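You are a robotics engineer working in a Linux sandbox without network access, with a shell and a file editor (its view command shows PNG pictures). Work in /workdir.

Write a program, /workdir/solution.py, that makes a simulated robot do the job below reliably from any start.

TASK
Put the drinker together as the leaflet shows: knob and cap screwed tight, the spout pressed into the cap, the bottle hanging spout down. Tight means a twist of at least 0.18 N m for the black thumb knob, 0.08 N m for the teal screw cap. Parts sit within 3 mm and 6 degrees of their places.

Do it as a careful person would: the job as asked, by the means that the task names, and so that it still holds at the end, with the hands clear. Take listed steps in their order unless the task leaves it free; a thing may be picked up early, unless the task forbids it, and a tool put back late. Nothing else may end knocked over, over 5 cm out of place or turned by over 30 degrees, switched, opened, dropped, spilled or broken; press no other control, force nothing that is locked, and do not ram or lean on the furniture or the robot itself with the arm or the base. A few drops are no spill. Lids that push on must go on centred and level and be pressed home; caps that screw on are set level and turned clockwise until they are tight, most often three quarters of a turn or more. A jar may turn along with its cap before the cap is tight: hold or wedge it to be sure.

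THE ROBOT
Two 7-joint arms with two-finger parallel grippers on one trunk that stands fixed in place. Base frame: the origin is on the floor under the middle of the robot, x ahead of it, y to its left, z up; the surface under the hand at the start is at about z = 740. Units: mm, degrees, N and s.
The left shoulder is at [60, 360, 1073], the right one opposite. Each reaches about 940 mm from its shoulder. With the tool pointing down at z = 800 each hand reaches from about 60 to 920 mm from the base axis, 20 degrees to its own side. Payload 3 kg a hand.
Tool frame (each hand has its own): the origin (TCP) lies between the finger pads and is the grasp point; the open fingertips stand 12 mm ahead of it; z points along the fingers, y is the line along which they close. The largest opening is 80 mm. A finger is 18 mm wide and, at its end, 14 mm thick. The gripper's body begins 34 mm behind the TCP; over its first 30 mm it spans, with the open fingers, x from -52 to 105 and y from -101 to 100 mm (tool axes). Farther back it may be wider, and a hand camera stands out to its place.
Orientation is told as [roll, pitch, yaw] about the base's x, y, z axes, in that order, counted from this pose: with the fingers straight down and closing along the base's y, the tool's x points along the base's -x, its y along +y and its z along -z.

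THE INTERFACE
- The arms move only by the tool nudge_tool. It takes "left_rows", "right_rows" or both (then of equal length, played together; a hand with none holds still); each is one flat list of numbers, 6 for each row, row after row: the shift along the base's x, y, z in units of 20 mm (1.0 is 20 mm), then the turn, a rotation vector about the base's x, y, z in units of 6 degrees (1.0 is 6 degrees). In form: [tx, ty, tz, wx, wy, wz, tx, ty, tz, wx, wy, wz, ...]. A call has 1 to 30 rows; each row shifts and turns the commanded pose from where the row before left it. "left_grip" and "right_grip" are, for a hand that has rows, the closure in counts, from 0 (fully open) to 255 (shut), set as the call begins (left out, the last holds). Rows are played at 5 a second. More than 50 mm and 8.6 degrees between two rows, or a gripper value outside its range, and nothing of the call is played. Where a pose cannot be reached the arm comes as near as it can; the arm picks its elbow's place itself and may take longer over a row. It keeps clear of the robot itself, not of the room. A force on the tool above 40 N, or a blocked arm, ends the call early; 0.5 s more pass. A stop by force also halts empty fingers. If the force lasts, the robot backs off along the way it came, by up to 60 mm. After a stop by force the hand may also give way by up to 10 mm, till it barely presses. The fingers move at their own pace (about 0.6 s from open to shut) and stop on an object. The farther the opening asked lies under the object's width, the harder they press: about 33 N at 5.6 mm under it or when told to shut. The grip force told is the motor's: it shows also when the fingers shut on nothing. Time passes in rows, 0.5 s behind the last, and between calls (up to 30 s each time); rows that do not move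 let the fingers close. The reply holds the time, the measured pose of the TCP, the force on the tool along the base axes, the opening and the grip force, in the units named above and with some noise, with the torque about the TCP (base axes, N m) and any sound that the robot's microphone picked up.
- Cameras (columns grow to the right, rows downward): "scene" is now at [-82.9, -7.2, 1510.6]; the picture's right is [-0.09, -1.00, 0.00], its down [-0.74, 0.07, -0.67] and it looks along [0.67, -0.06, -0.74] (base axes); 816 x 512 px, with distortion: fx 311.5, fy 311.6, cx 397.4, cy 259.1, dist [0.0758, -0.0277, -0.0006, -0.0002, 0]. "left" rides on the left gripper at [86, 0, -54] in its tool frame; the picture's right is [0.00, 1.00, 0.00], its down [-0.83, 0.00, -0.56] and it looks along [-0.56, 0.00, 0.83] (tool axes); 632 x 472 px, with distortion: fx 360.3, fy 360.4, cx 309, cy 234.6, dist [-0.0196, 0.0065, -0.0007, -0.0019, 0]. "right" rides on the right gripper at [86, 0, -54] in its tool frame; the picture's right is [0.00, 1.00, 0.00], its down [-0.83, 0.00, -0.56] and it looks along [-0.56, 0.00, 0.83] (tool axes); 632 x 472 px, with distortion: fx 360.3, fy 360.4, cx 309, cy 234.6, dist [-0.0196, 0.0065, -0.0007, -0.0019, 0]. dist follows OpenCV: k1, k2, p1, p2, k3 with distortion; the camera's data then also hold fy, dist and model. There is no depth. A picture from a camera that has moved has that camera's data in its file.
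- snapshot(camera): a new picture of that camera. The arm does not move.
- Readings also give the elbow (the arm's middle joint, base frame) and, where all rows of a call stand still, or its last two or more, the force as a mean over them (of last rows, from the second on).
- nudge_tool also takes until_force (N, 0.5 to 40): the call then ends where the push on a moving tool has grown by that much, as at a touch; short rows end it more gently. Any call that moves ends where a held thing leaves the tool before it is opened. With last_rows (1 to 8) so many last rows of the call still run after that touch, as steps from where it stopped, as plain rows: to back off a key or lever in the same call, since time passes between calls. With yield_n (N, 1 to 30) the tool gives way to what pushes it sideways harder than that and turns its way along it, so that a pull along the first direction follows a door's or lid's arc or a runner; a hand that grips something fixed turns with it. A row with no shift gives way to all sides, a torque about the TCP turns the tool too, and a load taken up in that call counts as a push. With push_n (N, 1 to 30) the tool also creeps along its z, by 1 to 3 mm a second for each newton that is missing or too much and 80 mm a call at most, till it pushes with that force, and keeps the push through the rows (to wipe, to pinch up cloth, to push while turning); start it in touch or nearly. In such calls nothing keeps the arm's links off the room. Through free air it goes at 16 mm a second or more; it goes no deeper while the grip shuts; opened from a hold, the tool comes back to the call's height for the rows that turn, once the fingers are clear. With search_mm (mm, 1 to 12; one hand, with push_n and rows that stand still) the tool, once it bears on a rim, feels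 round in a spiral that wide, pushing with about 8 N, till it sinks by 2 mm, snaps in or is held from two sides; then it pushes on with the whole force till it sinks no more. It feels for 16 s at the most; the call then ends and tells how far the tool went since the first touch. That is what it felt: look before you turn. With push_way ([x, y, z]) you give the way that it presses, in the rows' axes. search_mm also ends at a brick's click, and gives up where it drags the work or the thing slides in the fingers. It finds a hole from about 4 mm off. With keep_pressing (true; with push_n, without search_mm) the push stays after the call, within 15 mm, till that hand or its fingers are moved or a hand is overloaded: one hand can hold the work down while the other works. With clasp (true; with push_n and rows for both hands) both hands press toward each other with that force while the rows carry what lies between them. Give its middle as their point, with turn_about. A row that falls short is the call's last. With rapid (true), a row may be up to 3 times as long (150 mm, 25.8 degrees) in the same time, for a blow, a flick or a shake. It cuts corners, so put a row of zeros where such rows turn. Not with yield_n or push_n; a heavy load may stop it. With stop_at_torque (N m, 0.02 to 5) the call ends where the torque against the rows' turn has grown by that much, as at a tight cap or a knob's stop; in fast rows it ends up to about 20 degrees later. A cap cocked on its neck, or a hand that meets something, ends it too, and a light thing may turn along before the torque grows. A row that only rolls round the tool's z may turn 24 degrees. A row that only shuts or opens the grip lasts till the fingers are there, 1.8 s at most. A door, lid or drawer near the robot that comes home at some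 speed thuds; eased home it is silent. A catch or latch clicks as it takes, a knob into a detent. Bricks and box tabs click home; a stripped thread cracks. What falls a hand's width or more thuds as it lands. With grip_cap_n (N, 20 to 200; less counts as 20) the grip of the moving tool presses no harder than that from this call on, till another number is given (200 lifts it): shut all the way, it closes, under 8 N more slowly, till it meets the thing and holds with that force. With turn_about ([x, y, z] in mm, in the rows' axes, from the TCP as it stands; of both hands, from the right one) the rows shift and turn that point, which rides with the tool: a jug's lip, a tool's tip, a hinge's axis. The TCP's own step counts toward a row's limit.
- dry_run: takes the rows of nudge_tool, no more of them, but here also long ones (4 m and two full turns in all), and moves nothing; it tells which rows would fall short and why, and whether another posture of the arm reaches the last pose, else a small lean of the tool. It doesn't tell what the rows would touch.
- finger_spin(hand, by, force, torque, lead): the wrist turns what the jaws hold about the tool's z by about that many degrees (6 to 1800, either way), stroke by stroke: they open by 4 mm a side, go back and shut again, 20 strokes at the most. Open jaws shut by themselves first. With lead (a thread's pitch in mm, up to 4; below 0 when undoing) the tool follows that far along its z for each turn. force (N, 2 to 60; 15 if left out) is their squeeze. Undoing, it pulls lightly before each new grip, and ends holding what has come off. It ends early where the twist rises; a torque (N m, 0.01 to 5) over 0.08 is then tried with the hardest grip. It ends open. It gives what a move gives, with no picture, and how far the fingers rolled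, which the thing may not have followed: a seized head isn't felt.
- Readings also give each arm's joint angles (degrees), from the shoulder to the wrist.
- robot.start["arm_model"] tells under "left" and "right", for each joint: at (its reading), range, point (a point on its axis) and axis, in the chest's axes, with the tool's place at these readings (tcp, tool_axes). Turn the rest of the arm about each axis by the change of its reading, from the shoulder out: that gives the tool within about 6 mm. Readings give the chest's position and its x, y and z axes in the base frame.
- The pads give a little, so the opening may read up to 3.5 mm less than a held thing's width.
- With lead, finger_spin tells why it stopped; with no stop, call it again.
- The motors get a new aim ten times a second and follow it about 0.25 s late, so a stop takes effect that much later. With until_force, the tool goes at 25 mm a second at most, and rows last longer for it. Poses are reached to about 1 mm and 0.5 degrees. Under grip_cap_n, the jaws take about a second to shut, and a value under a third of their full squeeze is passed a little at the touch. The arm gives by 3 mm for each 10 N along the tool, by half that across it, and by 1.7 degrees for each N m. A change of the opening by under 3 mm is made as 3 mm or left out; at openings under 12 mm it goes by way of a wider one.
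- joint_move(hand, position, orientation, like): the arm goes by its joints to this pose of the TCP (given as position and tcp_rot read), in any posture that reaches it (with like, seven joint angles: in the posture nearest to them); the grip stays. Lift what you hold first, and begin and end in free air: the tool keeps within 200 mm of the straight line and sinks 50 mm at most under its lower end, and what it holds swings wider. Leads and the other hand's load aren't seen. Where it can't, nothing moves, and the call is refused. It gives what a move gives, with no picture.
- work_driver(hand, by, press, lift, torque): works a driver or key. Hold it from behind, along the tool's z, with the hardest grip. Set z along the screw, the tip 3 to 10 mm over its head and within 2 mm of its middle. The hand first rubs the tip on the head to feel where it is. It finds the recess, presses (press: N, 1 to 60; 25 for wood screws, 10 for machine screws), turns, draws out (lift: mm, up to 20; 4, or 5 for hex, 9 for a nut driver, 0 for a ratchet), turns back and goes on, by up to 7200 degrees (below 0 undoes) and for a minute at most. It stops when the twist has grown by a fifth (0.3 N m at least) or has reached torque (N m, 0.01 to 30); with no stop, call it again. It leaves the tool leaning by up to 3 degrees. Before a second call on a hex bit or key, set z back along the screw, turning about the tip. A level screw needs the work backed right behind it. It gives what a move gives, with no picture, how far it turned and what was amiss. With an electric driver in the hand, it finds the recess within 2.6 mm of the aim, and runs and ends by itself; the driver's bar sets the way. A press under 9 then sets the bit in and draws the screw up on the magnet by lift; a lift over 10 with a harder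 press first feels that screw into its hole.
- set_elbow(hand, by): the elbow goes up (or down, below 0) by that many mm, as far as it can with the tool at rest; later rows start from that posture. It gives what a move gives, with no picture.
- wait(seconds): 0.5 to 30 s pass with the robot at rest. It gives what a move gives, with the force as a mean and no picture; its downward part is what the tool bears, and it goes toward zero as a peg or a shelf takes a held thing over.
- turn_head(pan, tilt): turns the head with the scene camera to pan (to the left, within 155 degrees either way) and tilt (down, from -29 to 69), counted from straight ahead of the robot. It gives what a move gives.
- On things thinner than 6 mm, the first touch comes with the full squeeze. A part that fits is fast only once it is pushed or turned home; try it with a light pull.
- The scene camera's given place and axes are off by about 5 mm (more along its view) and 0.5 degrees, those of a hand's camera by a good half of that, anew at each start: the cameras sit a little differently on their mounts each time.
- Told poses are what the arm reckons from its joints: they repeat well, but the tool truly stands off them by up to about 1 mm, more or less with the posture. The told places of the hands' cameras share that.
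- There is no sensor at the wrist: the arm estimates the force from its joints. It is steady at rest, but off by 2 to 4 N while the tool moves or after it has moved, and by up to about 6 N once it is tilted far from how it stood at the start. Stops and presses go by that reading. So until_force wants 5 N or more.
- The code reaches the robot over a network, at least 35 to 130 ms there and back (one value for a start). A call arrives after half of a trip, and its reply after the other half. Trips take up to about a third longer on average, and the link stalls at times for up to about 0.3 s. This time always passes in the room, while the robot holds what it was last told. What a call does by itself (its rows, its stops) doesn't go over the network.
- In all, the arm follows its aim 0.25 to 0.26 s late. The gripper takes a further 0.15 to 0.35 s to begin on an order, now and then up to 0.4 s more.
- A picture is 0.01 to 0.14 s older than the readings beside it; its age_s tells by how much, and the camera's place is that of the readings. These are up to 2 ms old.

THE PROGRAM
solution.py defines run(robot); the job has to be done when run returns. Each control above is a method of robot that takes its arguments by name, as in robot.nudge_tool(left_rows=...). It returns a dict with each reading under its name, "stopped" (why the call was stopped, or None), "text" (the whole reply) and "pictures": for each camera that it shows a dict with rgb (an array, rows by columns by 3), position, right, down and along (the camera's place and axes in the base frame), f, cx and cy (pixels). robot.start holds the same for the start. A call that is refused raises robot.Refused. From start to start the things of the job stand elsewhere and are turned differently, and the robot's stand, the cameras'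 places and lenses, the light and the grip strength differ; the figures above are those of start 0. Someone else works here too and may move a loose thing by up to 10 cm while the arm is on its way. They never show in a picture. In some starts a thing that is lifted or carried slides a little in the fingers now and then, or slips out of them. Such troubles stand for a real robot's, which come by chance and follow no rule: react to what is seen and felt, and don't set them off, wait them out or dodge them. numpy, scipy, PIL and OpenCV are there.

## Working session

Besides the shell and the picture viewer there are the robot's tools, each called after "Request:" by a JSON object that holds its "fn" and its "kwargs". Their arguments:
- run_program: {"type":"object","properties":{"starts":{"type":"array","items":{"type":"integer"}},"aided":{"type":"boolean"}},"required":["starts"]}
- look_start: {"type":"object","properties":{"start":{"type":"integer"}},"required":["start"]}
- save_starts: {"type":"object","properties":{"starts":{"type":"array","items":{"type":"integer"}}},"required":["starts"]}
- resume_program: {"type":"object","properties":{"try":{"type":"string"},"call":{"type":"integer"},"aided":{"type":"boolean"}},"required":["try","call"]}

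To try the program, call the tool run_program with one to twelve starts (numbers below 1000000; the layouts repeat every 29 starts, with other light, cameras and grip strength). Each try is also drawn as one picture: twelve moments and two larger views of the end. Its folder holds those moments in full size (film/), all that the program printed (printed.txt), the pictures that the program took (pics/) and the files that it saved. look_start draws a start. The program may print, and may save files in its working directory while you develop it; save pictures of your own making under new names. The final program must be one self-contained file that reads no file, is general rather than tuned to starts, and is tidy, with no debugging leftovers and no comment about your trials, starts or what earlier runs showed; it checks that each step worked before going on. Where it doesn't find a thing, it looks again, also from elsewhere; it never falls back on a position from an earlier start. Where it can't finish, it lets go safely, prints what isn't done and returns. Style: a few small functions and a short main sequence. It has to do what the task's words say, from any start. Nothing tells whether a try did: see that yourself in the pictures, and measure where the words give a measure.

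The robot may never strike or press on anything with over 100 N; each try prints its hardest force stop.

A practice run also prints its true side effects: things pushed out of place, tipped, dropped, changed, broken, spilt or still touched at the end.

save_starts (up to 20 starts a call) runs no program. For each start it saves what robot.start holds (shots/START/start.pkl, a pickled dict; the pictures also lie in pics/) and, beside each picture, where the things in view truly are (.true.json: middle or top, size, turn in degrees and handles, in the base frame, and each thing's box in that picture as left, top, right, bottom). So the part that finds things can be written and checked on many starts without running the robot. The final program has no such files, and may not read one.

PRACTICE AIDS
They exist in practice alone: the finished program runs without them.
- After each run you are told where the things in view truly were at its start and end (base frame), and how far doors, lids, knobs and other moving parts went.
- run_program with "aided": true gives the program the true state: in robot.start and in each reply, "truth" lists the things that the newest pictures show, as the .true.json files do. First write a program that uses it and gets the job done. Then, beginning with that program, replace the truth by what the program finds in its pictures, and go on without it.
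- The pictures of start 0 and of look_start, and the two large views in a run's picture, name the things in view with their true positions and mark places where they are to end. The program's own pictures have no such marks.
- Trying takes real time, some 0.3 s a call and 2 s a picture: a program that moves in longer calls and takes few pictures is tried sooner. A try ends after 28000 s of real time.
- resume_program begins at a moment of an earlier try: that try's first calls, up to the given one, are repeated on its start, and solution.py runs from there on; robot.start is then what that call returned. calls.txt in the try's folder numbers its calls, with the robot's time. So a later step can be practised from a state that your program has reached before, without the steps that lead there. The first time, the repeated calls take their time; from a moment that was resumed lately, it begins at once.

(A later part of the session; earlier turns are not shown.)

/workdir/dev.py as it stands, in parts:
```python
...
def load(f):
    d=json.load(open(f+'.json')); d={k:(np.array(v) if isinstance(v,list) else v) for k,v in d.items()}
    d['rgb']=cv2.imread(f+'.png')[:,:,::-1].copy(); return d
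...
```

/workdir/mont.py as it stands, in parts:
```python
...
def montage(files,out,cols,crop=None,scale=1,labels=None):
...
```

View /workdir/v/a.png

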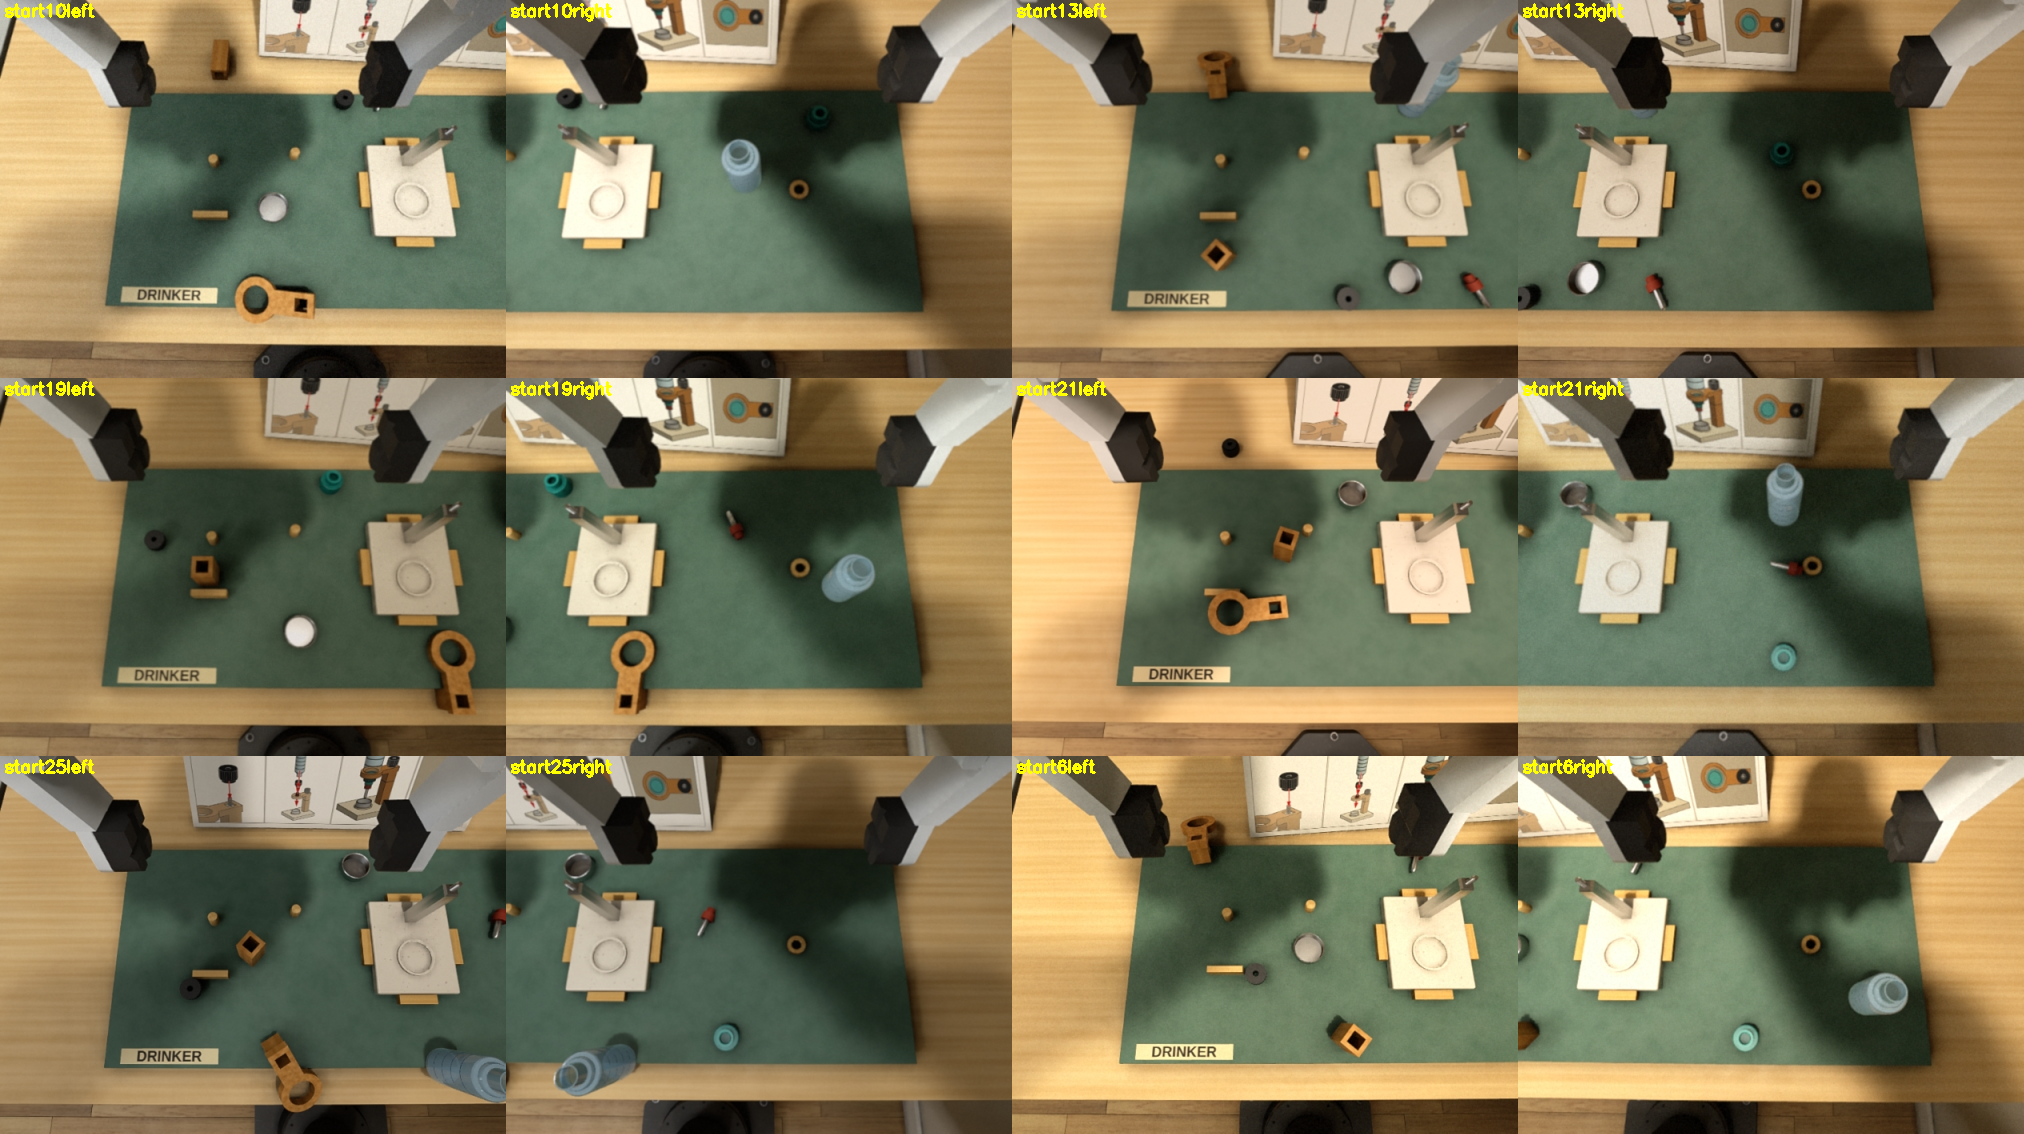

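```bash
cd /workdir; ls; ls src runs v | head -100; cat src/a_geo.py src/b_parts.py
```

```text
base.py
dev.py
devlib.py
lst.py
mont.py
pics
runs
shots
solution.py
src
start0
t1.py
t2.py
t3.py
t4.py
t5.py
v
runs:
002_start1
004_start0
005_start0
006_start28
007_start28
008_start10
008_start13
008_start19
008_start21
008_start25
008_start6
009_start30
009_start32
009_start36
009_start37
009_start41
009_start46
009_start49
009_start53

src:
a_geo.py
b_parts.py
c_arm.py
d_see.py
devbot.py

v:
a.png
b.png
cal28.pkl
import cv2
import numpy as np
from scipy.spatial.transform import Rotation

HANDS = ("left", "right")
UP = np.array([0.0, 0.0, 1.0])


# ---------------------------------------------------------------- poses (4 x 4, mm and degrees)

def shift(x=0.0, y=0.0, z=0.0):
    pose = np.eye(4)
    pose[:3, 3] = x, y, z
    return pose


def turn(x=0.0, y=0.0, z=0.0):
    """A turn by the rotation vector (x, y, z)."""
    pose = np.eye(4)
    pose[:3, :3] = cv2.Rodrigues(np.radians([x, y, z], dtype=float))[0]
    return pose


def twist(six):
    return shift(*six[:3]) @ turn(*six[3:])


def inv(pose):
    return np.linalg.inv(pose)


def carry(pose, points):
    return points @ pose[..., :3, :3].swapaxes(-1, -2) + pose[..., None, :3, 3]


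def rotvec(pose):
    return Rotation.from_matrix(pose[..., :3, :3]).as_rotvec(degrees=True)


def angle(a, b):
    return np.degrees(np.arccos(np.clip(np.sum(a * b, -1), -1, 1)))


def heading(pose):
    return np.degrees(np.arctan2(pose[1, 0], pose[0, 0]))


def norm(v):
    return np.linalg.norm(v, axis=-1)


DOWN = turn(y=180)


# ---------------------------------------------------------------- shapes

class Box:
    def __init__(self, z0, z1, hx, hy, x=0.0, y=0.0):
        self.mid, self.half = np.array([x, y, (z0 + z1) / 2]), np.array([hx, hy, (z1 - z0) / 2])

    def distance(self, p):
        q = np.abs(p - self.mid) - self.half
        return norm(np.maximum(q, 0)) + np.minimum(q.max(-1), 0)

    def hull(self):
        return self.mid + self.half * [[x, y, z] for z in (-1, 1) for y in (-1, 1) for x in (-1, 1)]

    def edges(self, step):
        """Yields the points and the tangents of each edge."""
        corners = self.hull()
        for k, tangent in enumerate(np.eye(3)):
            n = max(2, int(2 * self.half[k] / step))
            for corner in corners[corners[:, k] < self.mid[k]]:
                along = 2 * self.half[k] * (np.arange(n) + 0.5) / n
                yield corner + along[:, None] * tangent, np.tile(tangent, (n, 1))

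    def outline(self, step, eye):
        return []


class Round:
    """A cylinder or, with r1, a cone along z."""

    def __init__(self, z0, z1, r0, r1=None, x=0.0, y=0.0):
        self.z0, self.z1, self.r0, self.r1 = z0, z1, r0, r0 if r1 is None else r1
        self.foot, self.slope = np.array([x, y, 0.0]), (self.r1 - r0) / (z1 - z0)

    def radius(self, z):
        return self.r0 + self.slope * (np.clip(z, self.z0, self.z1) - self.z0)

    def at(self, z, a):
        r = self.radius(z)
        return self.foot + np.stack(np.broadcast_arrays(r * np.cos(a), r * np.sin(a), z), -1)

    def distance(self, p):
        z = p[..., 2]
        side = np.hypot(p[..., 0] - self.foot[0], p[..., 1] - self.foot[1]) - self.radius(z)
        end = np.maximum(self.z0 - z, z - self.z1)
        return np.hypot(np.maximum(side, 0), np.maximum(end, 0)) + np.minimum(np.maximum(side, end), 0)

    def hull(self):
        return np.vstack([self.at(z, np.arange(16) * np.pi / 8) for z in (self.z0, self.z1)])

    def edges(self, step):
        for z in (self.z0, self.z1):
            a = np.linspace(0, 2 * np.pi, max(8, int(2 * np.pi * self.radius(z) / step)), endpoint=False)
            yield self.at(z, a), np.stack([-np.sin(a), np.cos(a), 0 * a], -1)

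    def outline(self, step, eye):
        """Yields the two lines along which an eye sees the mantle end."""
        n = max(2, int((self.z1 - self.z0) / step))
        z = self.z0 + (self.z1 - self.z0) * (np.arange(n) + 0.5) / n
        x, y, height = eye - self.foot
        cosine = (self.r0 + self.slope * (height - self.z0)) / max(np.hypot(x, y), 1e-6)
        for side in (-1, 1) if abs(cosine) < 1 else ():
            a = np.arctan2(y, x) + side * np.arccos(cosine)
            tangent = np.array([self.slope * np.cos(a), self.slope * np.sin(a), 1])
            yield self.at(z, a), np.tile(tangent / norm(tangent), (n, 1))


class Shape:
    """Solids less holes, with the points of its creases, `step` mm apart."""

    def __init__(self, solids, holes=(), step=1.5):
        self.solids, self.holes, self.step = list(solids), list(holes), step
        self.hull = np.vstack([solid.hull() for solid in self.solids])
        self.mid = (self.hull.min(0) + self.hull.max(0)) / 2
        self.size = norm(self.hull - self.mid).max()
        edges = [edge for piece in self.solids + self.holes for edge in piece.edges(step)]
        points, tangents = (np.vstack(column) for column in zip(*edges))
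        u = np.where(np.abs(tangents[:, 2:]) > 0.5, [1.0, 0, 0], UP)
        a = (np.arange(16)[:, None, None] + 0.5) * np.pi / 8
        solid = (self.distance(points + 0.3 * (np.cos(a) * u + np.sin(a) * np.cross(tangents, u))) < 0).sum(0)
        crease = solid % 8 != 0
        self.points, self.tangents = points[crease], tangents[crease]

    def distance(self, p):
        d = np.min([solid.distance(p) for solid in self.solids], 0)
        return np.max([d] + [-hole.distance(p) for hole in self.holes], 0)

    def hides(self, points, eye):
        """Which points lie behind the shape, as seen from the eye."""
        ray = (eye - points) / norm(eye - points)[:, None]
        middle = np.sum((self.mid - points) * ray, 1)
        t, hit = np.maximum(middle - self.size, 0.4), np.zeros(len(points), bool)
        todo = np.flatnonzero(norm(points + middle[:, None] * ray - self.mid) < self.size)
        for n in range(40):
            todo = todo[~hit[todo] & (t[todo] < middle[todo] + self.size)]
            if not len(todo):
                break
            d = self.distance(points[todo] + t[todo, None] * ray[todo])
            hit[todo] = d < -0.08
            t[todo] += np.maximum(d, 0.4 + 0.1 * n)
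        return hit

    def seen_edges(self, eye):
        lines = [line for solid in self.solids for line in solid.outline(self.step, eye)]
        points, tangents = (np.vstack(column) for column in zip((self.points, self.tangents), *lines))
        seen = ~self.hides(points, eye)
        return points[seen], tangents[seen]


# ---------------------------------------------------------------- the kit (origins in the middle of the foot)

STAND = Shape([Box(0, 14, 62, 52), Round(14, 17, 23.5, x=-15), Box(14, 100, 7, 7, x=40), Round(100, 114, 3, x=40)],
              [Round(14, 17, 20.5, x=-15)], step=2.5)
SHAPES = {
    "dish": Shape([Round(0, 14, 19.5)], [Round(2, 14, 18)]),
    "sleeve": Shape([Box(0, 56, 12, 12)], [Box(0, 56, 7.4, 7.4)]),
    "bracket": Shape([Box(0, 20, 12, 12), Box(20, 32, 24, 13.5, x=-11), Round(20, 32, 26, x=-55)],
                     [Box(0, 32, 7.4, 7.4), Round(20, 32, 16.5, x=-55)], step=2),
    "knob": Shape([Round(0, 4, 10), Round(4, 17, 13)], [Round(0, 17, 3.3)], step=1),
    "cap": Shape([Round(0, 16, 15), Round(16, 24, 10)], [Round(0, 14, 11.5), Round(14, 24, 6.2)], step=1),
    "spout": Shape([Round(0, 7, 6), Round(7, 18, 8.5), Round(18, 39, 3.5), Round(39, 42, 3.5, 1.5)], step=0.8),
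    "bottle": Shape([Round(0, 74, 21), Round(74, 82, 21, 15), Round(82, 100, 11)], [Round(82, 100, 10)], step=2),
}
```

```bash
cd /workdir; cat src/c_arm.py src/d_see.py src/devbot.py devlib.py mont.py
```

```text
# ---------------------------------------------------------------- the arms' kinematics

class Chain:
    """Forward and inverse kinematics of one arm, for many poses at once."""

    def __init__(self, model, chest):
        self.zero, self.range = np.array(model["at"]), np.array(model["range"])
        self.points = carry(chest, np.array(model["point"]))
        self.axes = np.array(model["axis"]) @ chest[:3, :3].T
        self.axes /= norm(self.axes)[:, None]
        self.tool = shift(*model["tcp"])
        self.tool[:3, :3] = np.array(model["tool_axes"]).T
        self.tool = chest @ self.tool

    def forward(self, joints):
        """The tool's poses and a point and the direction of each joint's axis."""
        pose, points, axes = np.tile(np.eye(4), (len(joints), 1, 1)), [], []
        for point, axis, by in zip(self.points, self.axes, (joints - self.zero).T):
            points.append(carry(pose, point[None])[:, 0])
            axes.append(pose[:, :3, :3] @ axis)
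            step = np.tile(np.eye(4), (len(joints), 1, 1))
            step[:, :3, :3] = Rotation.from_rotvec(by[:, None] * axis, degrees=True).as_matrix()
            step[:, :3, 3] = point - step[:, :3, :3] @ point
            pose = pose @ step
        return pose @ self.tool, np.stack(points, 1), np.stack(axes, 1)

    def solve(self, poses, seed, rounds=50):
        """Joint angles near the seed, and how many degrees they keep from their limits (-1: out of reach)."""
        seed = np.broadcast_to(seed, (len(poses), 7))
        joints, (low, high) = seed.astype(float), self.range.T
        for n in range(rounds):
            now, points, axes = self.forward(joints)
            swing = rotvec(poses[:, :3, :3] @ now[:, :3, :3].swapaxes(1, 2))
            miss = np.hstack([(poses - now)[:, :3, 3] / 300, np.radians(swing)])
            jac = np.concatenate([np.cross(axes, now[:, None, :3, 3] - points) / 300, axes], 2)
            back = jac @ np.linalg.inv(jac.swapaxes(1, 2) @ jac + 2e-3 * np.eye(6))
            wish = np.maximum(low + 30 - joints, 0) - np.maximum(joints - high + 30, 0)
            wish[:, 2] += 0.3 * (seed - joints)[:, 2]
            wish *= 0.5 * (n < rounds - 12)
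            miss_left = np.degrees(miss) - np.einsum("nji,nj->ni", jac, wish)
            step = wish + np.einsum("nij,nj->ni", back, miss_left)
            joints = np.clip(joints + step / np.maximum(1, np.abs(step).max(1) / 20)[:, None], low, high)
        room = np.minimum(joints - low, high - joints).min(1)
        return joints, np.where(norm(miss) < 0.003, room, -1)


# ---------------------------------------------------------------- fitting shapes to pictures

GAMMA = 2.0


class View:
    """A picture with the pose of its camera and the things that stand in the way."""

    def __init__(self, picture, mount=np.eye(4), screens=()):
        self.told = shift(*picture["position"])
        self.told[:3, :3] = Rotation.from_matrix(np.array([picture[k] for k in ("right", "down", "along")]).T).as_matrix()
        self.pose, self.screens = self.told @ mount, list(screens)
        self.focal = np.array([picture["f"], picture.get("fy", picture["f"])])
        self.centre = np.array([picture["cx"], picture["cy"]])
        self.dist = picture.get("dist", np.zeros(5))
        self.rgb = np.asarray(picture["rgb"], np.float32)
        self.light = cv2.GaussianBlur(((self.rgb + 8) / 100) ** GAMMA, (0, 0), 0.7)
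        self.limit = np.array(self.rgb.shape[1::-1]) - 1

    def project(self, pose, points):
        """Pixels of the points of a thing, given its pose in the camera's frame."""
        p = carry(pose, points)
        x, y = np.moveaxis(np.clip(p[..., :2] / np.maximum(p[..., 2:], 1), -1.6, 1.6), -1, 0)
        k1, k2, p1, p2, k3 = self.dist
        r = x * x + y * y
        gain = 1 + r * (k1 + r * (k2 + r * k3))
        bent = [x * gain + 2 * p1 * x * y + p2 * (r + 2 * x * x), y * gain + p1 * (r + 2 * y * y) + 2 * p2 * x * y]
        return np.stack(bent, -1) * self.focal + self.centre

    def pixels(self, points):
        return self.project(inv(self.pose), points)

    def inside(self, pixels, margin=3):
        return ((pixels > margin) & (pixels < self.limit - margin)).all(-1)

    def edges(self, shape, pose):
        """The edge points of a shape that this camera can see, with their tangents."""
        eye = self.pose[None, :3, 3]
        points, tangents = shape.seen_edges(carry(inv(pose), eye)[0])
        seen = self.inside(self.project(inv(self.pose) @ pose, points))
        for screen, place in self.screens:
            seen &= ~screen.hides(carry(inv(place) @ pose, points), carry(inv(place), eye)[0])
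        return points[seen], tangents[seen]

    def match(self, pose, points, tangents, reach):
        """For each edge point: the best step in the picture within reach, its normal and its weight."""
        at = self.project(pose, points)
        along = self.project(pose, points + 0.2 * tangents) - at
        along /= norm(along)[:, None] + 1e-9
        normal = along[:, ::-1] * [1, -1]
        offsets = np.arange(-np.ceil(reach) - 1, np.ceil(reach) + 1.1, 0.5)
        line = at[:, None] + offsets[:, None] * normal[:, None]
        profile = sum(sample(self.light, line + k * along[:, None]) for k in (-1.5, 0, 1.5)) / 3
        slope = norm(profile[:, 2:] - profile[:, :-2])
        before, here, after = slope[:, :-2], slope[:, 1:-1], slope[:, 2:]
        where = offsets[2:-2] + 0.25 * (before - after) / np.minimum(before - 2 * here + after, -1e-6)
        tone = profile ** (0.5 / GAMMA)
        step = 10 * norm(tone[:, 3:-1] - tone[:, 1:-3])
        clear = step ** 2 / (step ** 2 + 0.35 ** 2) * ((here >= before) & (here > after))
        best = np.arange(len(at)), np.argmax(clear * step ** 0.3 * np.exp(-(where / reach) ** 2), 1)
        off = np.clip(where[best], -reach, reach)
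        return at + off[:, None] * normal, normal, clear[best], off


def sample(image, pixels):
    return cv2.remap(image, pixels.astype(np.float32), None, cv2.INTER_LINEAR, borderMode=cv2.BORDER_REPLICATE)


def adjust(sights, spread, reaches=(6, 4, 3, 2, 2)):
    """Fits parameters, of the given spread about zero, so that edges fall on steps in the pictures.

    A sight is a view, edge points with tangents, and a function from the parameters to their pose in the
    camera's frame. Returns the parameters and the share of the edge points that found their step.
    """
    spread = np.asarray(spread, float)
    x, share = np.zeros(len(spread)), 0.0
    for reach in reaches:
        matrix, vector, hits = np.diag(spread ** -2), -x / spread ** 2, [np.zeros(1)]
        for view, (points, tangents), place in sights:
            if len(points) < 3:
                continue
            target, normal, clear, off = view.match(place(x), points, tangents, reach)
            moved = view.project(np.array([place(x + d) for d in 0.01 * np.eye(len(x) + 1, len(x))]), points)
            jac = np.sum((moved[:-1] - moved[-1]) * normal, 2) / 0.01
            weight = clear / (1 + (off / (0.35 * reach)) ** 2)
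            matrix, vector = matrix + (jac * weight) @ jac.T, vector + (jac * weight) @ off
            hits.append(clear * np.exp(-(off / 1.2) ** 2))
        x, share = x + np.linalg.solve(matrix, vector), np.concatenate(hits).mean()
    return x, share


def refine(shape, pose, views, spread, frame=None, reaches=(6, 4, 3, 2, 2)):
    """The pose that fits the views best; spread is its freedom along and about the axes of a frame."""
    frame = shift(*carry(pose, shape.mid[None])[0]) if frame is None else frame
    local = inv(frame) @ pose
    sights = [(view, view.edges(shape, pose), lambda x, seen=inv(view.pose) @ frame: seen @ twist(x) @ local)
              for view in views]
    x, share = adjust(sights, spread, reaches)
    return frame @ twist(x) @ local, share
import pickle, json
np.set_printoptions(precision=2,suppress=True,linewidth=200)
REST=np.array([10,0,0,120,0,60,-45.])
CAM=shift(86,0,-54); CAM[:3,:3]=np.array([[0,1,0],[-.8267,0,-.5627],[-.5627,0,.8267]]).T
def pose_of(l,h):
    P=shift(*l[h+'_position']); P[:3,:3]=Rotation.from_euler('xyz',l[h+'_tcp_rot'],degrees=True).as_matrix(); return P@DOWN
class Dev:
    def __init__(s,robot):
        s.r=robot; s.last=robot.start; s.shots=[]
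        st=robot.start if 'arm_model' in robot.start else pickle.load(open('/workdir/shots/0/start.pkl','rb'))
        s.chain={h:Chain(st['arm_model'][h],shift(*st['chest position'])) for h in HANDS}
        s.truth={t['name']:t for t in robot.start.get('truth',[])}
    def pose(s,h): return pose_of(s.last,h)
    def show(s,h,tag=''):
        l=s.last
        print(tag,'t',l['time_s'],h[0],l[h+'_position'],l[h+'_tcp_rot'],'F',l[h+'_ft_force'],'M',l[h+'_moment'],'op',l[h+'_opening'],l[h+'_gripper_force'],'q',np.round(l[h+'_joint angles']).astype(int),l['stopped'] or '')
    def travel(s,h,P):
        q,r=s.chain[h].solve(P[None],REST)
        if r[0]<0: print('unreachable',h,P[:3,3]); return False
        try: s.last=s.r.joint_move(hand=h,position=[float(v) for v in P[:3,3]],orientation=[float(v) for v in Rotation.from_matrix((P@DOWN)[:3,:3]).as_euler('xyz',degrees=True)],like=[float(v) for v in q[0]])
        except s.r.Refused as e: print('refused',e); return False
        s.show(h,'J'); return True
    def go(s,h,P,step=30,deg=8,grip=None,hold=0,**k):
        A=s.pose(h); d=(P-A)[:3,3]; w=rotvec(P@inv(A))
        n=int(max(1,np.ceil(norm(d)/step),np.ceil(norm(w)/deg)))
        return s.play(h,[list(d/n/20)+list(w/n/6)]*n+[[0]*6]*hold,grip,**k)
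    def play(s,h,rows,grip=None,**k):
        for i in range(0,len(rows),30):
            a={h+'_rows':[float(v) for r in rows[i:i+30] for v in r]}
            if grip is not None:a[h+'_grip']=grip
            s.last=s.r.nudge_tool(**a,**k)
            if s.last['stopped']:break
        s.show(h); return s.last
    def snap(s,h,tag=''):
        o=s.r.snapshot(camera=h); p=dict(o['pictures'][h]); p['tag']=tag; p['hand']=h
        if h!='scene': p['tool']=s.pose(h); p['opening']=s.last[h+'_opening']
        p['truth']=o.get('truth')
        for t in o.get('truth') or []: s.truth[t['name']]=t
        s.shots.append(p); return p
    def save(s): pickle.dump(s.shots,open('shots.pkl','wb'))
def viewing(target,dist,yaw=0,pitch=0):
    return shift(*target)@turn(z=yaw)@turn(y=pitch)@DOWN@shift(*(-dist*CAM[:3,2]-CAM[:3,3]))
import os,glob,time,sys
for f in ('a_geo','b_parts','c_arm','d_see','devbot'): exec(open(f'/workdir/src/{f}.py').read())
from mont import montage
NAMES={'drinker stand':'stand','teal screw cap':'cap','steel spout':'spout','drinker bottle':'bottle','ring bracket':'bracket','square wooden sleeve':'sleeve','steel drip dish':'dish','black thumb knob':'knob'}
def draw(view,things,s=3,pad=15,gamma=.75,full=False):
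    px=np.vstack([view.pixels(carry(P,sh.hull)) for sh,P in things])
    lo=np.maximum(px.min(0)-pad,0).astype(int); hi=np.minimum(px.max(0)+pad,view.limit).astype(int)
    if full: lo=np.zeros(2,int); hi=view.limit
    if (hi-lo).min()<4: return np.zeros((20,20,3),np.uint8)
    if s>20: s=s/(hi-lo).max()
    im=(255*(view.rgb[lo[1]:hi[1],lo[0]:hi[0],::-1]/255)**gamma).astype(np.uint8)
    im=cv2.resize(im,None,fx=s,fy=s,interpolation=cv2.INTER_CUBIC)
    for sh,P in things:
        p,t=view.edges(sh,P)
        for u in (view.pixels(carry(P,p))-lo+.5)*s-.5: cv2.circle(im,tuple(np.round(u*16).astype(int)),12,(255,0,255),-1,cv2.LINE_AA,4)
    return cv2.rotate(im,cv2.ROTATE_180)
import cv2,numpy as np,sys
def montage(files,out,cols,crop=None,scale=1,labels=None):
    ims=[]
    for i,f in enumerate(files):
        im=cv2.imread(f) if isinstance(f,str) else f.copy()
        if crop: im=im[crop[1]:crop[3],crop[0]:crop[2]]
        im=cv2.resize(im,None,fx=scale,fy=scale,interpolation=cv2.INTER_CUBIC if scale>1 else cv2.INTER_AREA)
        cv2.putText(im,str(labels[i] if labels is not None else i),(4,16),0,0.55,(0,255,255),2)
        ims.append(im)
    h=max(i.shape[0] for i in ims);w=max(i.shape[1] for i in ims)
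    rows=(len(ims)+cols-1)//cols
    M=np.zeros((rows*h,cols*w,3),np.uint8)
    for k,im in enumerate(ims): M[k//cols*h:k//cols*h+im.shape[0],k%cols*w:k%cols*w+im.shape[1]]=im
    cv2.imwrite(out,M)
```

View /workdir/start0/pics/000_scene.png

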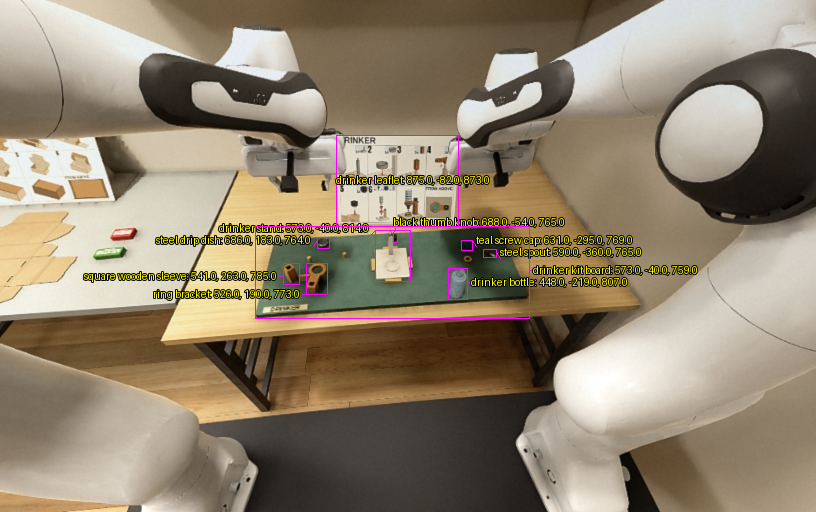

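```bash
cd /workdir; cat > t6.py <<'E'
from devlib import *
S=pickle.load(open('runs/009_start30/shots.pkl','rb'))
print([(p['tag'],p['hand'],p.get('opening')) for p in S])
ims=[cv2.rotate(p['rgb'][:,:,::-1].copy(),cv2.ROTATE_180) for p in S if p['tag'] in('survey','fingers')]
montage(ims[:6],'v/a.png',2)
print(S[1]['truth'])
E
python3 t6.py; cat t4.py; cat solution.py | tail -60
```

```text
[('scene', 'scene', None), ('survey', 'left', 80.0), ('survey', 'right', 80.0), ('drinker stand', 'left', 80.0), ('teal screw cap', 'left', 80.0), ('ring bracket', 'left', 80.0), ('steel drip dish', 'left', 80.0), ('fingers', 'left', 49.0), ('fingers', 'left', 20.0), ('drinker stand', 'right', 80.0), ('steel spout', 'right', 80.0), ('drinker bottle', 'right', 80.0), ('square wooden sleeve', 'right', 80.0), ('black thumb knob', 'right', 80.0), ('fingers', 'right', 49.0), ('fingers', 'right', 20.0)]
[{'name': 'steel drip dish', 'centre': [434.0, 132.0, 764.0], 'size': [39.0, 39.0, 14.0], 'yaw': 58.0, 'tilt': 0, 'foot_top_z': [757.0, 771.0]}, {'name': 'square wooden sleeve', 'centre': [404.0, -116.0, 785.0], 'size': [24.0, 24.0, 56.0], 'yaw': -90.0, 'tilt': 0, 'foot_top_z': [757.0, 813.0]}, {'name': 'ring bracket', 'centre': [592.0, 301.0, 766.0], 'size': [52.0, 94.0, 32.0], 'yaw': -96.0, 'tilt': 18, 'foot_top_z': [736.0, 795.0]}, {'name': 'drinker bottle', 'centre': [461.0, -187.0, 807.0], 'size': [42.0, 42.0, 100.0], 'yaw': -41.0, 'tilt': 0, 'foot_top_z': [757.0, 857.0]}, {'name': 'black thumb knob', 'centre': [619.0, -47.0, 765.0], 'size': [26.0, 26.0, 17.0], 'yaw': -31.0, 'tilt': 0, 'foot_top_z': [757.0, 774.0]}, {'name': 'teal screw cap', 'centre': [388.0, 47.0, 769.0], 'size': [30.0, 30.0, 24.0], 'yaw': 22.0, 'tilt': 0, 'foot_top_z': [757.0, 781.0]}, {'name': 'steel spout', 'centre':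 [658.0, -209.0, 765.0], 'size': [17.0, 17.0, 42.0], 'yaw': 23.0, 'tilt': 90, 'foot_top_z': [757.0, 774.0]}, {'name': 'drinker stand', 'centre': [523.0, -40.0, 814.0], 'size': [104.0, 124.0, 114.0], 'yaw': -90.0, 'tilt': 0, 'foot_top_z': [757.0, 871.0]}, {'name': 'drinker kit board', 'centre': [523.0, -40.0, 759.0], 'size': [780.0, 300.0, 39.0], 'yaw': -90.0, 'tilt': 0, 'foot_top_z': [740.0, 779.0]}, {'name': 'drinker leaflet', 'centre': [832.0, -20.0, 873.0], 'size': [420.0, 193.0, 265.0], 'yaw': -96.0, 'tilt': 0, 'foot_top_z': [740.0, 1005.0]}]
from devlib import *
def pad(d,w):
    zt,yb,zr,yd=d[:4]; xn=8.7; xf=-8.7+d[4]
    segs=[((xn,1.5,zt),(xn,8.5,zt)),((xn,yb,-4.5),(xn,yb,10)),((xf,1.5,zr),(xf,7,zr)),((-7,yd,zr),(7,yd,zr))]
    P=[];T=[]
    for s in (1,-1):
        for a,b in segs:
            a=(np.array(a)+[0,w/2,0])*[1,s,1]; b=(np.array(b)+[0,w/2,0])*[1,s,1]
            P.append(np.linspace(a,b,12));T.append(np.tile((b-a)/norm(b-a),(12,1)))
    return np.vstack(P),np.vstack(T)
def calib(v,tool,w,d):
    p,t=pad(d,w); C=inv(v.told)@tool
    best=None
    for g in [(0,0)]+[(a,b) for a in (-3,0,3) for b in (-3,0,3) if a or b]:
        x,sh=adjust([(v,(p,t),lambda x:inv(twist(x+np.r_[g,0,0,0,0]))@C)],[4,4,4,.3,.3,.3],(14,10,6,4,3,2,2))
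        if best is None or sh>best[1]+.02: best=x+np.r_[g,0,0,0,0],sh
    return best
if __name__=='__main__':
    D=[]
    for s in range(29):
        st=pickle.load(open(f'shots/{s}/start.pkl','rb'))
        for h in HANDS:
            v=View(st['pictures'][h]); v.rgb=None; D.append((s,h,v,pose_of(st,h),st[h+'_opening']))
    d=np.array([11.3,10,-6,8.7,0])
    for it in range(4):
        X=[];A=np.eye(5)*1.;b=np.zeros(5);SH=[]
        for s,h,v,tool,w in D:
            x,sh=calib(v,tool,w,d);X.append(x);SH.append(sh)
            C=lambda x:inv(twist(x))@inv(v.told)@tool
            p,t=pad(d,w);_,n,cl,off=v.match(C(x),p,t,3);u=v.project(C(x),p)
            J=np.array([((v.project(C(x),pad(d+1e-3*e,w)[0])-u)*n).sum(1)/1e-3 for e in np.eye(5)]+[((v.project(C(x+1e-3*e),p)-u)*n).sum(1)/1e-3 for e in np.eye(6)])
            wt=cl/(1+off**2); H=(J*wt)@J.T; g=(J*wt)@off; sp=np.array([2,2,2,.3,.3,.3]); H[5:,5:]+=np.diag(sp**-2.)*10; g[5:]-=x/sp**2*10
            K=H[:5,5:]@np.linalg.inv(H[5:,5:]); A+=H[:5,:5]-K@H[5:,:5]; b+=g[:5]-K@g[5:]
        d=d+np.linalg.solve(A,b);X=np.array(X);print(d,X.mean(0),X.std(0),np.mean(SH),np.min(SH))
    for (s,h,v,tool,w),x,sh in list(zip(D,X,SH))[:16]:
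        print(s,h,(inv(tool)@v.told)[:3,3],(inv(tool)@v.told@twist(x))[:3,3],x[3:],round(sh,2))
CAM=shift(86,0,-54); CAM[:3,:3]=np.array([[0,1,0],[-.8267,0,-.5627],[-.5627,0,.8267]]).T
def pose_of(l,h):
    P=shift(*l[h+'_position']); P[:3,:3]=Rotation.from_euler('xyz',l[h+'_tcp_rot'],degrees=True).as_matrix(); return P@DOWN
class Dev:
    def __init__(s,robot):
        s.r=robot; s.last=robot.start; s.shots=[]
        st=robot.start if 'arm_model' in robot.start else pickle.load(open('/workdir/shots/0/start.pkl','rb'))
        s.chain={h:Chain(st['arm_model'][h],shift(*st['chest position'])) for h in HANDS}
        s.truth={t['name']:t for t in robot.start.get('truth',[])}
    def pose(s,h): return pose_of(s.last,h)
    def show(s,h,tag=''):
        l=s.last
        print(tag,'t',l['time_s'],h[0],l[h+'_position'],l[h+'_tcp_rot'],'F',l[h+'_ft_force'],'M',l[h+'_moment'],'op',l[h+'_opening'],l[h+'_gripper_force'],'q',np.round(l[h+'_joint angles']).astype(int),l['stopped'] or '')
    def travel(s,h,P):
        q,r=s.chain[h].solve(P[None],REST)
        if r[0]<0: print('unreachable',h,P[:3,3]); return False
        try: s.last=s.r.joint_move(hand=h,position=[float(v) for v in P[:3,3]],orientation=[float(v) for v in Rotation.from_matrix((P@DOWN)[:3,:3]).as_euler('xyz',degrees=True)],like=[float(v) for v in q[0]])
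        except s.r.Refused as e: print('refused',e); return False
        s.show(h,'J'); return True
    def go(s,h,P,step=30,deg=8,grip=None,hold=0,**k):
        A=s.pose(h); d=(P-A)[:3,3]; w=rotvec(P@inv(A))
        n=int(max(1,np.ceil(norm(d)/step),np.ceil(norm(w)/deg)))
        return s.play(h,[list(d/n/20)+list(w/n/6)]*n+[[0]*6]*hold,grip,**k)
    def play(s,h,rows,grip=None,**k):
        for i in range(0,len(rows),30):
            a={h+'_rows':[float(v) for r in rows[i:i+30] for v in r]}
            if grip is not None:a[h+'_grip']=grip
            s.last=s.r.nudge_tool(**a,**k)
            if s.last['stopped']:break
        s.show(h); return s.last
    def snap(s,h,tag=''):
        o=s.r.snapshot(camera=h); p=dict(o['pictures'][h]); p['tag']=tag; p['hand']=h
        if h!='scene': p['tool']=s.pose(h); p['opening']=s.last[h+'_opening']
        p['truth']=o.get('truth')
        for t in o.get('truth') or []: s.truth[t['name']]=t
        s.shots.append(p); return p
    def save(s): pickle.dump(s.shots,open('shots.pkl','wb'))
def viewing(target,dist,yaw=0,pitch=0):
    return shift(*target)@turn(z=yaw)@turn(y=pitch)@DOWN@shift(*(-dist*CAM[:3,2]-CAM[:3,3]))
def run(robot):
    b=Dev(robot); b.show=lambda *a:None
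    b.shots.append(dict(robot.start['pictures']['scene'],tag='scene',hand='scene',truth=robot.start['truth']))
    T=lambda n:b.truth[n]['centre']
    c=np.array(T('drinker stand') if 'drinker stand' in b.truth else [573,10,0.]); c[2]=757
    for h,s in zip(HANDS,(1,-1)): b.travel(h,viewing(c+[0,s*200,0],385,0,20))
    for h in HANDS: b.snap(h,'survey')
    rng=np.random.default_rng(int(abs(robot.start['left_position'][0])*10))
    for h,s in zip(HANDS,(1,-1)): b.travel(h,shift(450,s*420,1100)@DOWN)
    for h,s in zip(HANDS,(1,-1)):
        for n in ['drinker stand','teal screw cap','steel spout','drinker bottle','ring bracket','square wooden sleeve','steel drip dish','black thumb knob']:
            p=np.array(T(n))
            if p[1]*s<0 and n!='drinker stand':continue
            b.travel(h,shift(p[0]-50,p[1],1000)@DOWN)
            if b.travel(h,viewing(p+[0,0,10],215,-s*rng.uniform(-30,60),0)): b.snap(h,n)
            b.go(h,shift(0,0,60)@b.pose(h))
        b.travel(h,viewing(c+[0,s*200,0],300,0,30))
        for g in (100,190):
            b.play(h,[[0]*6]*3,g); b.snap(h,'fingers')
        b.travel(h,shift(450,s*420,1100)@DOWN)
    b.save()
```

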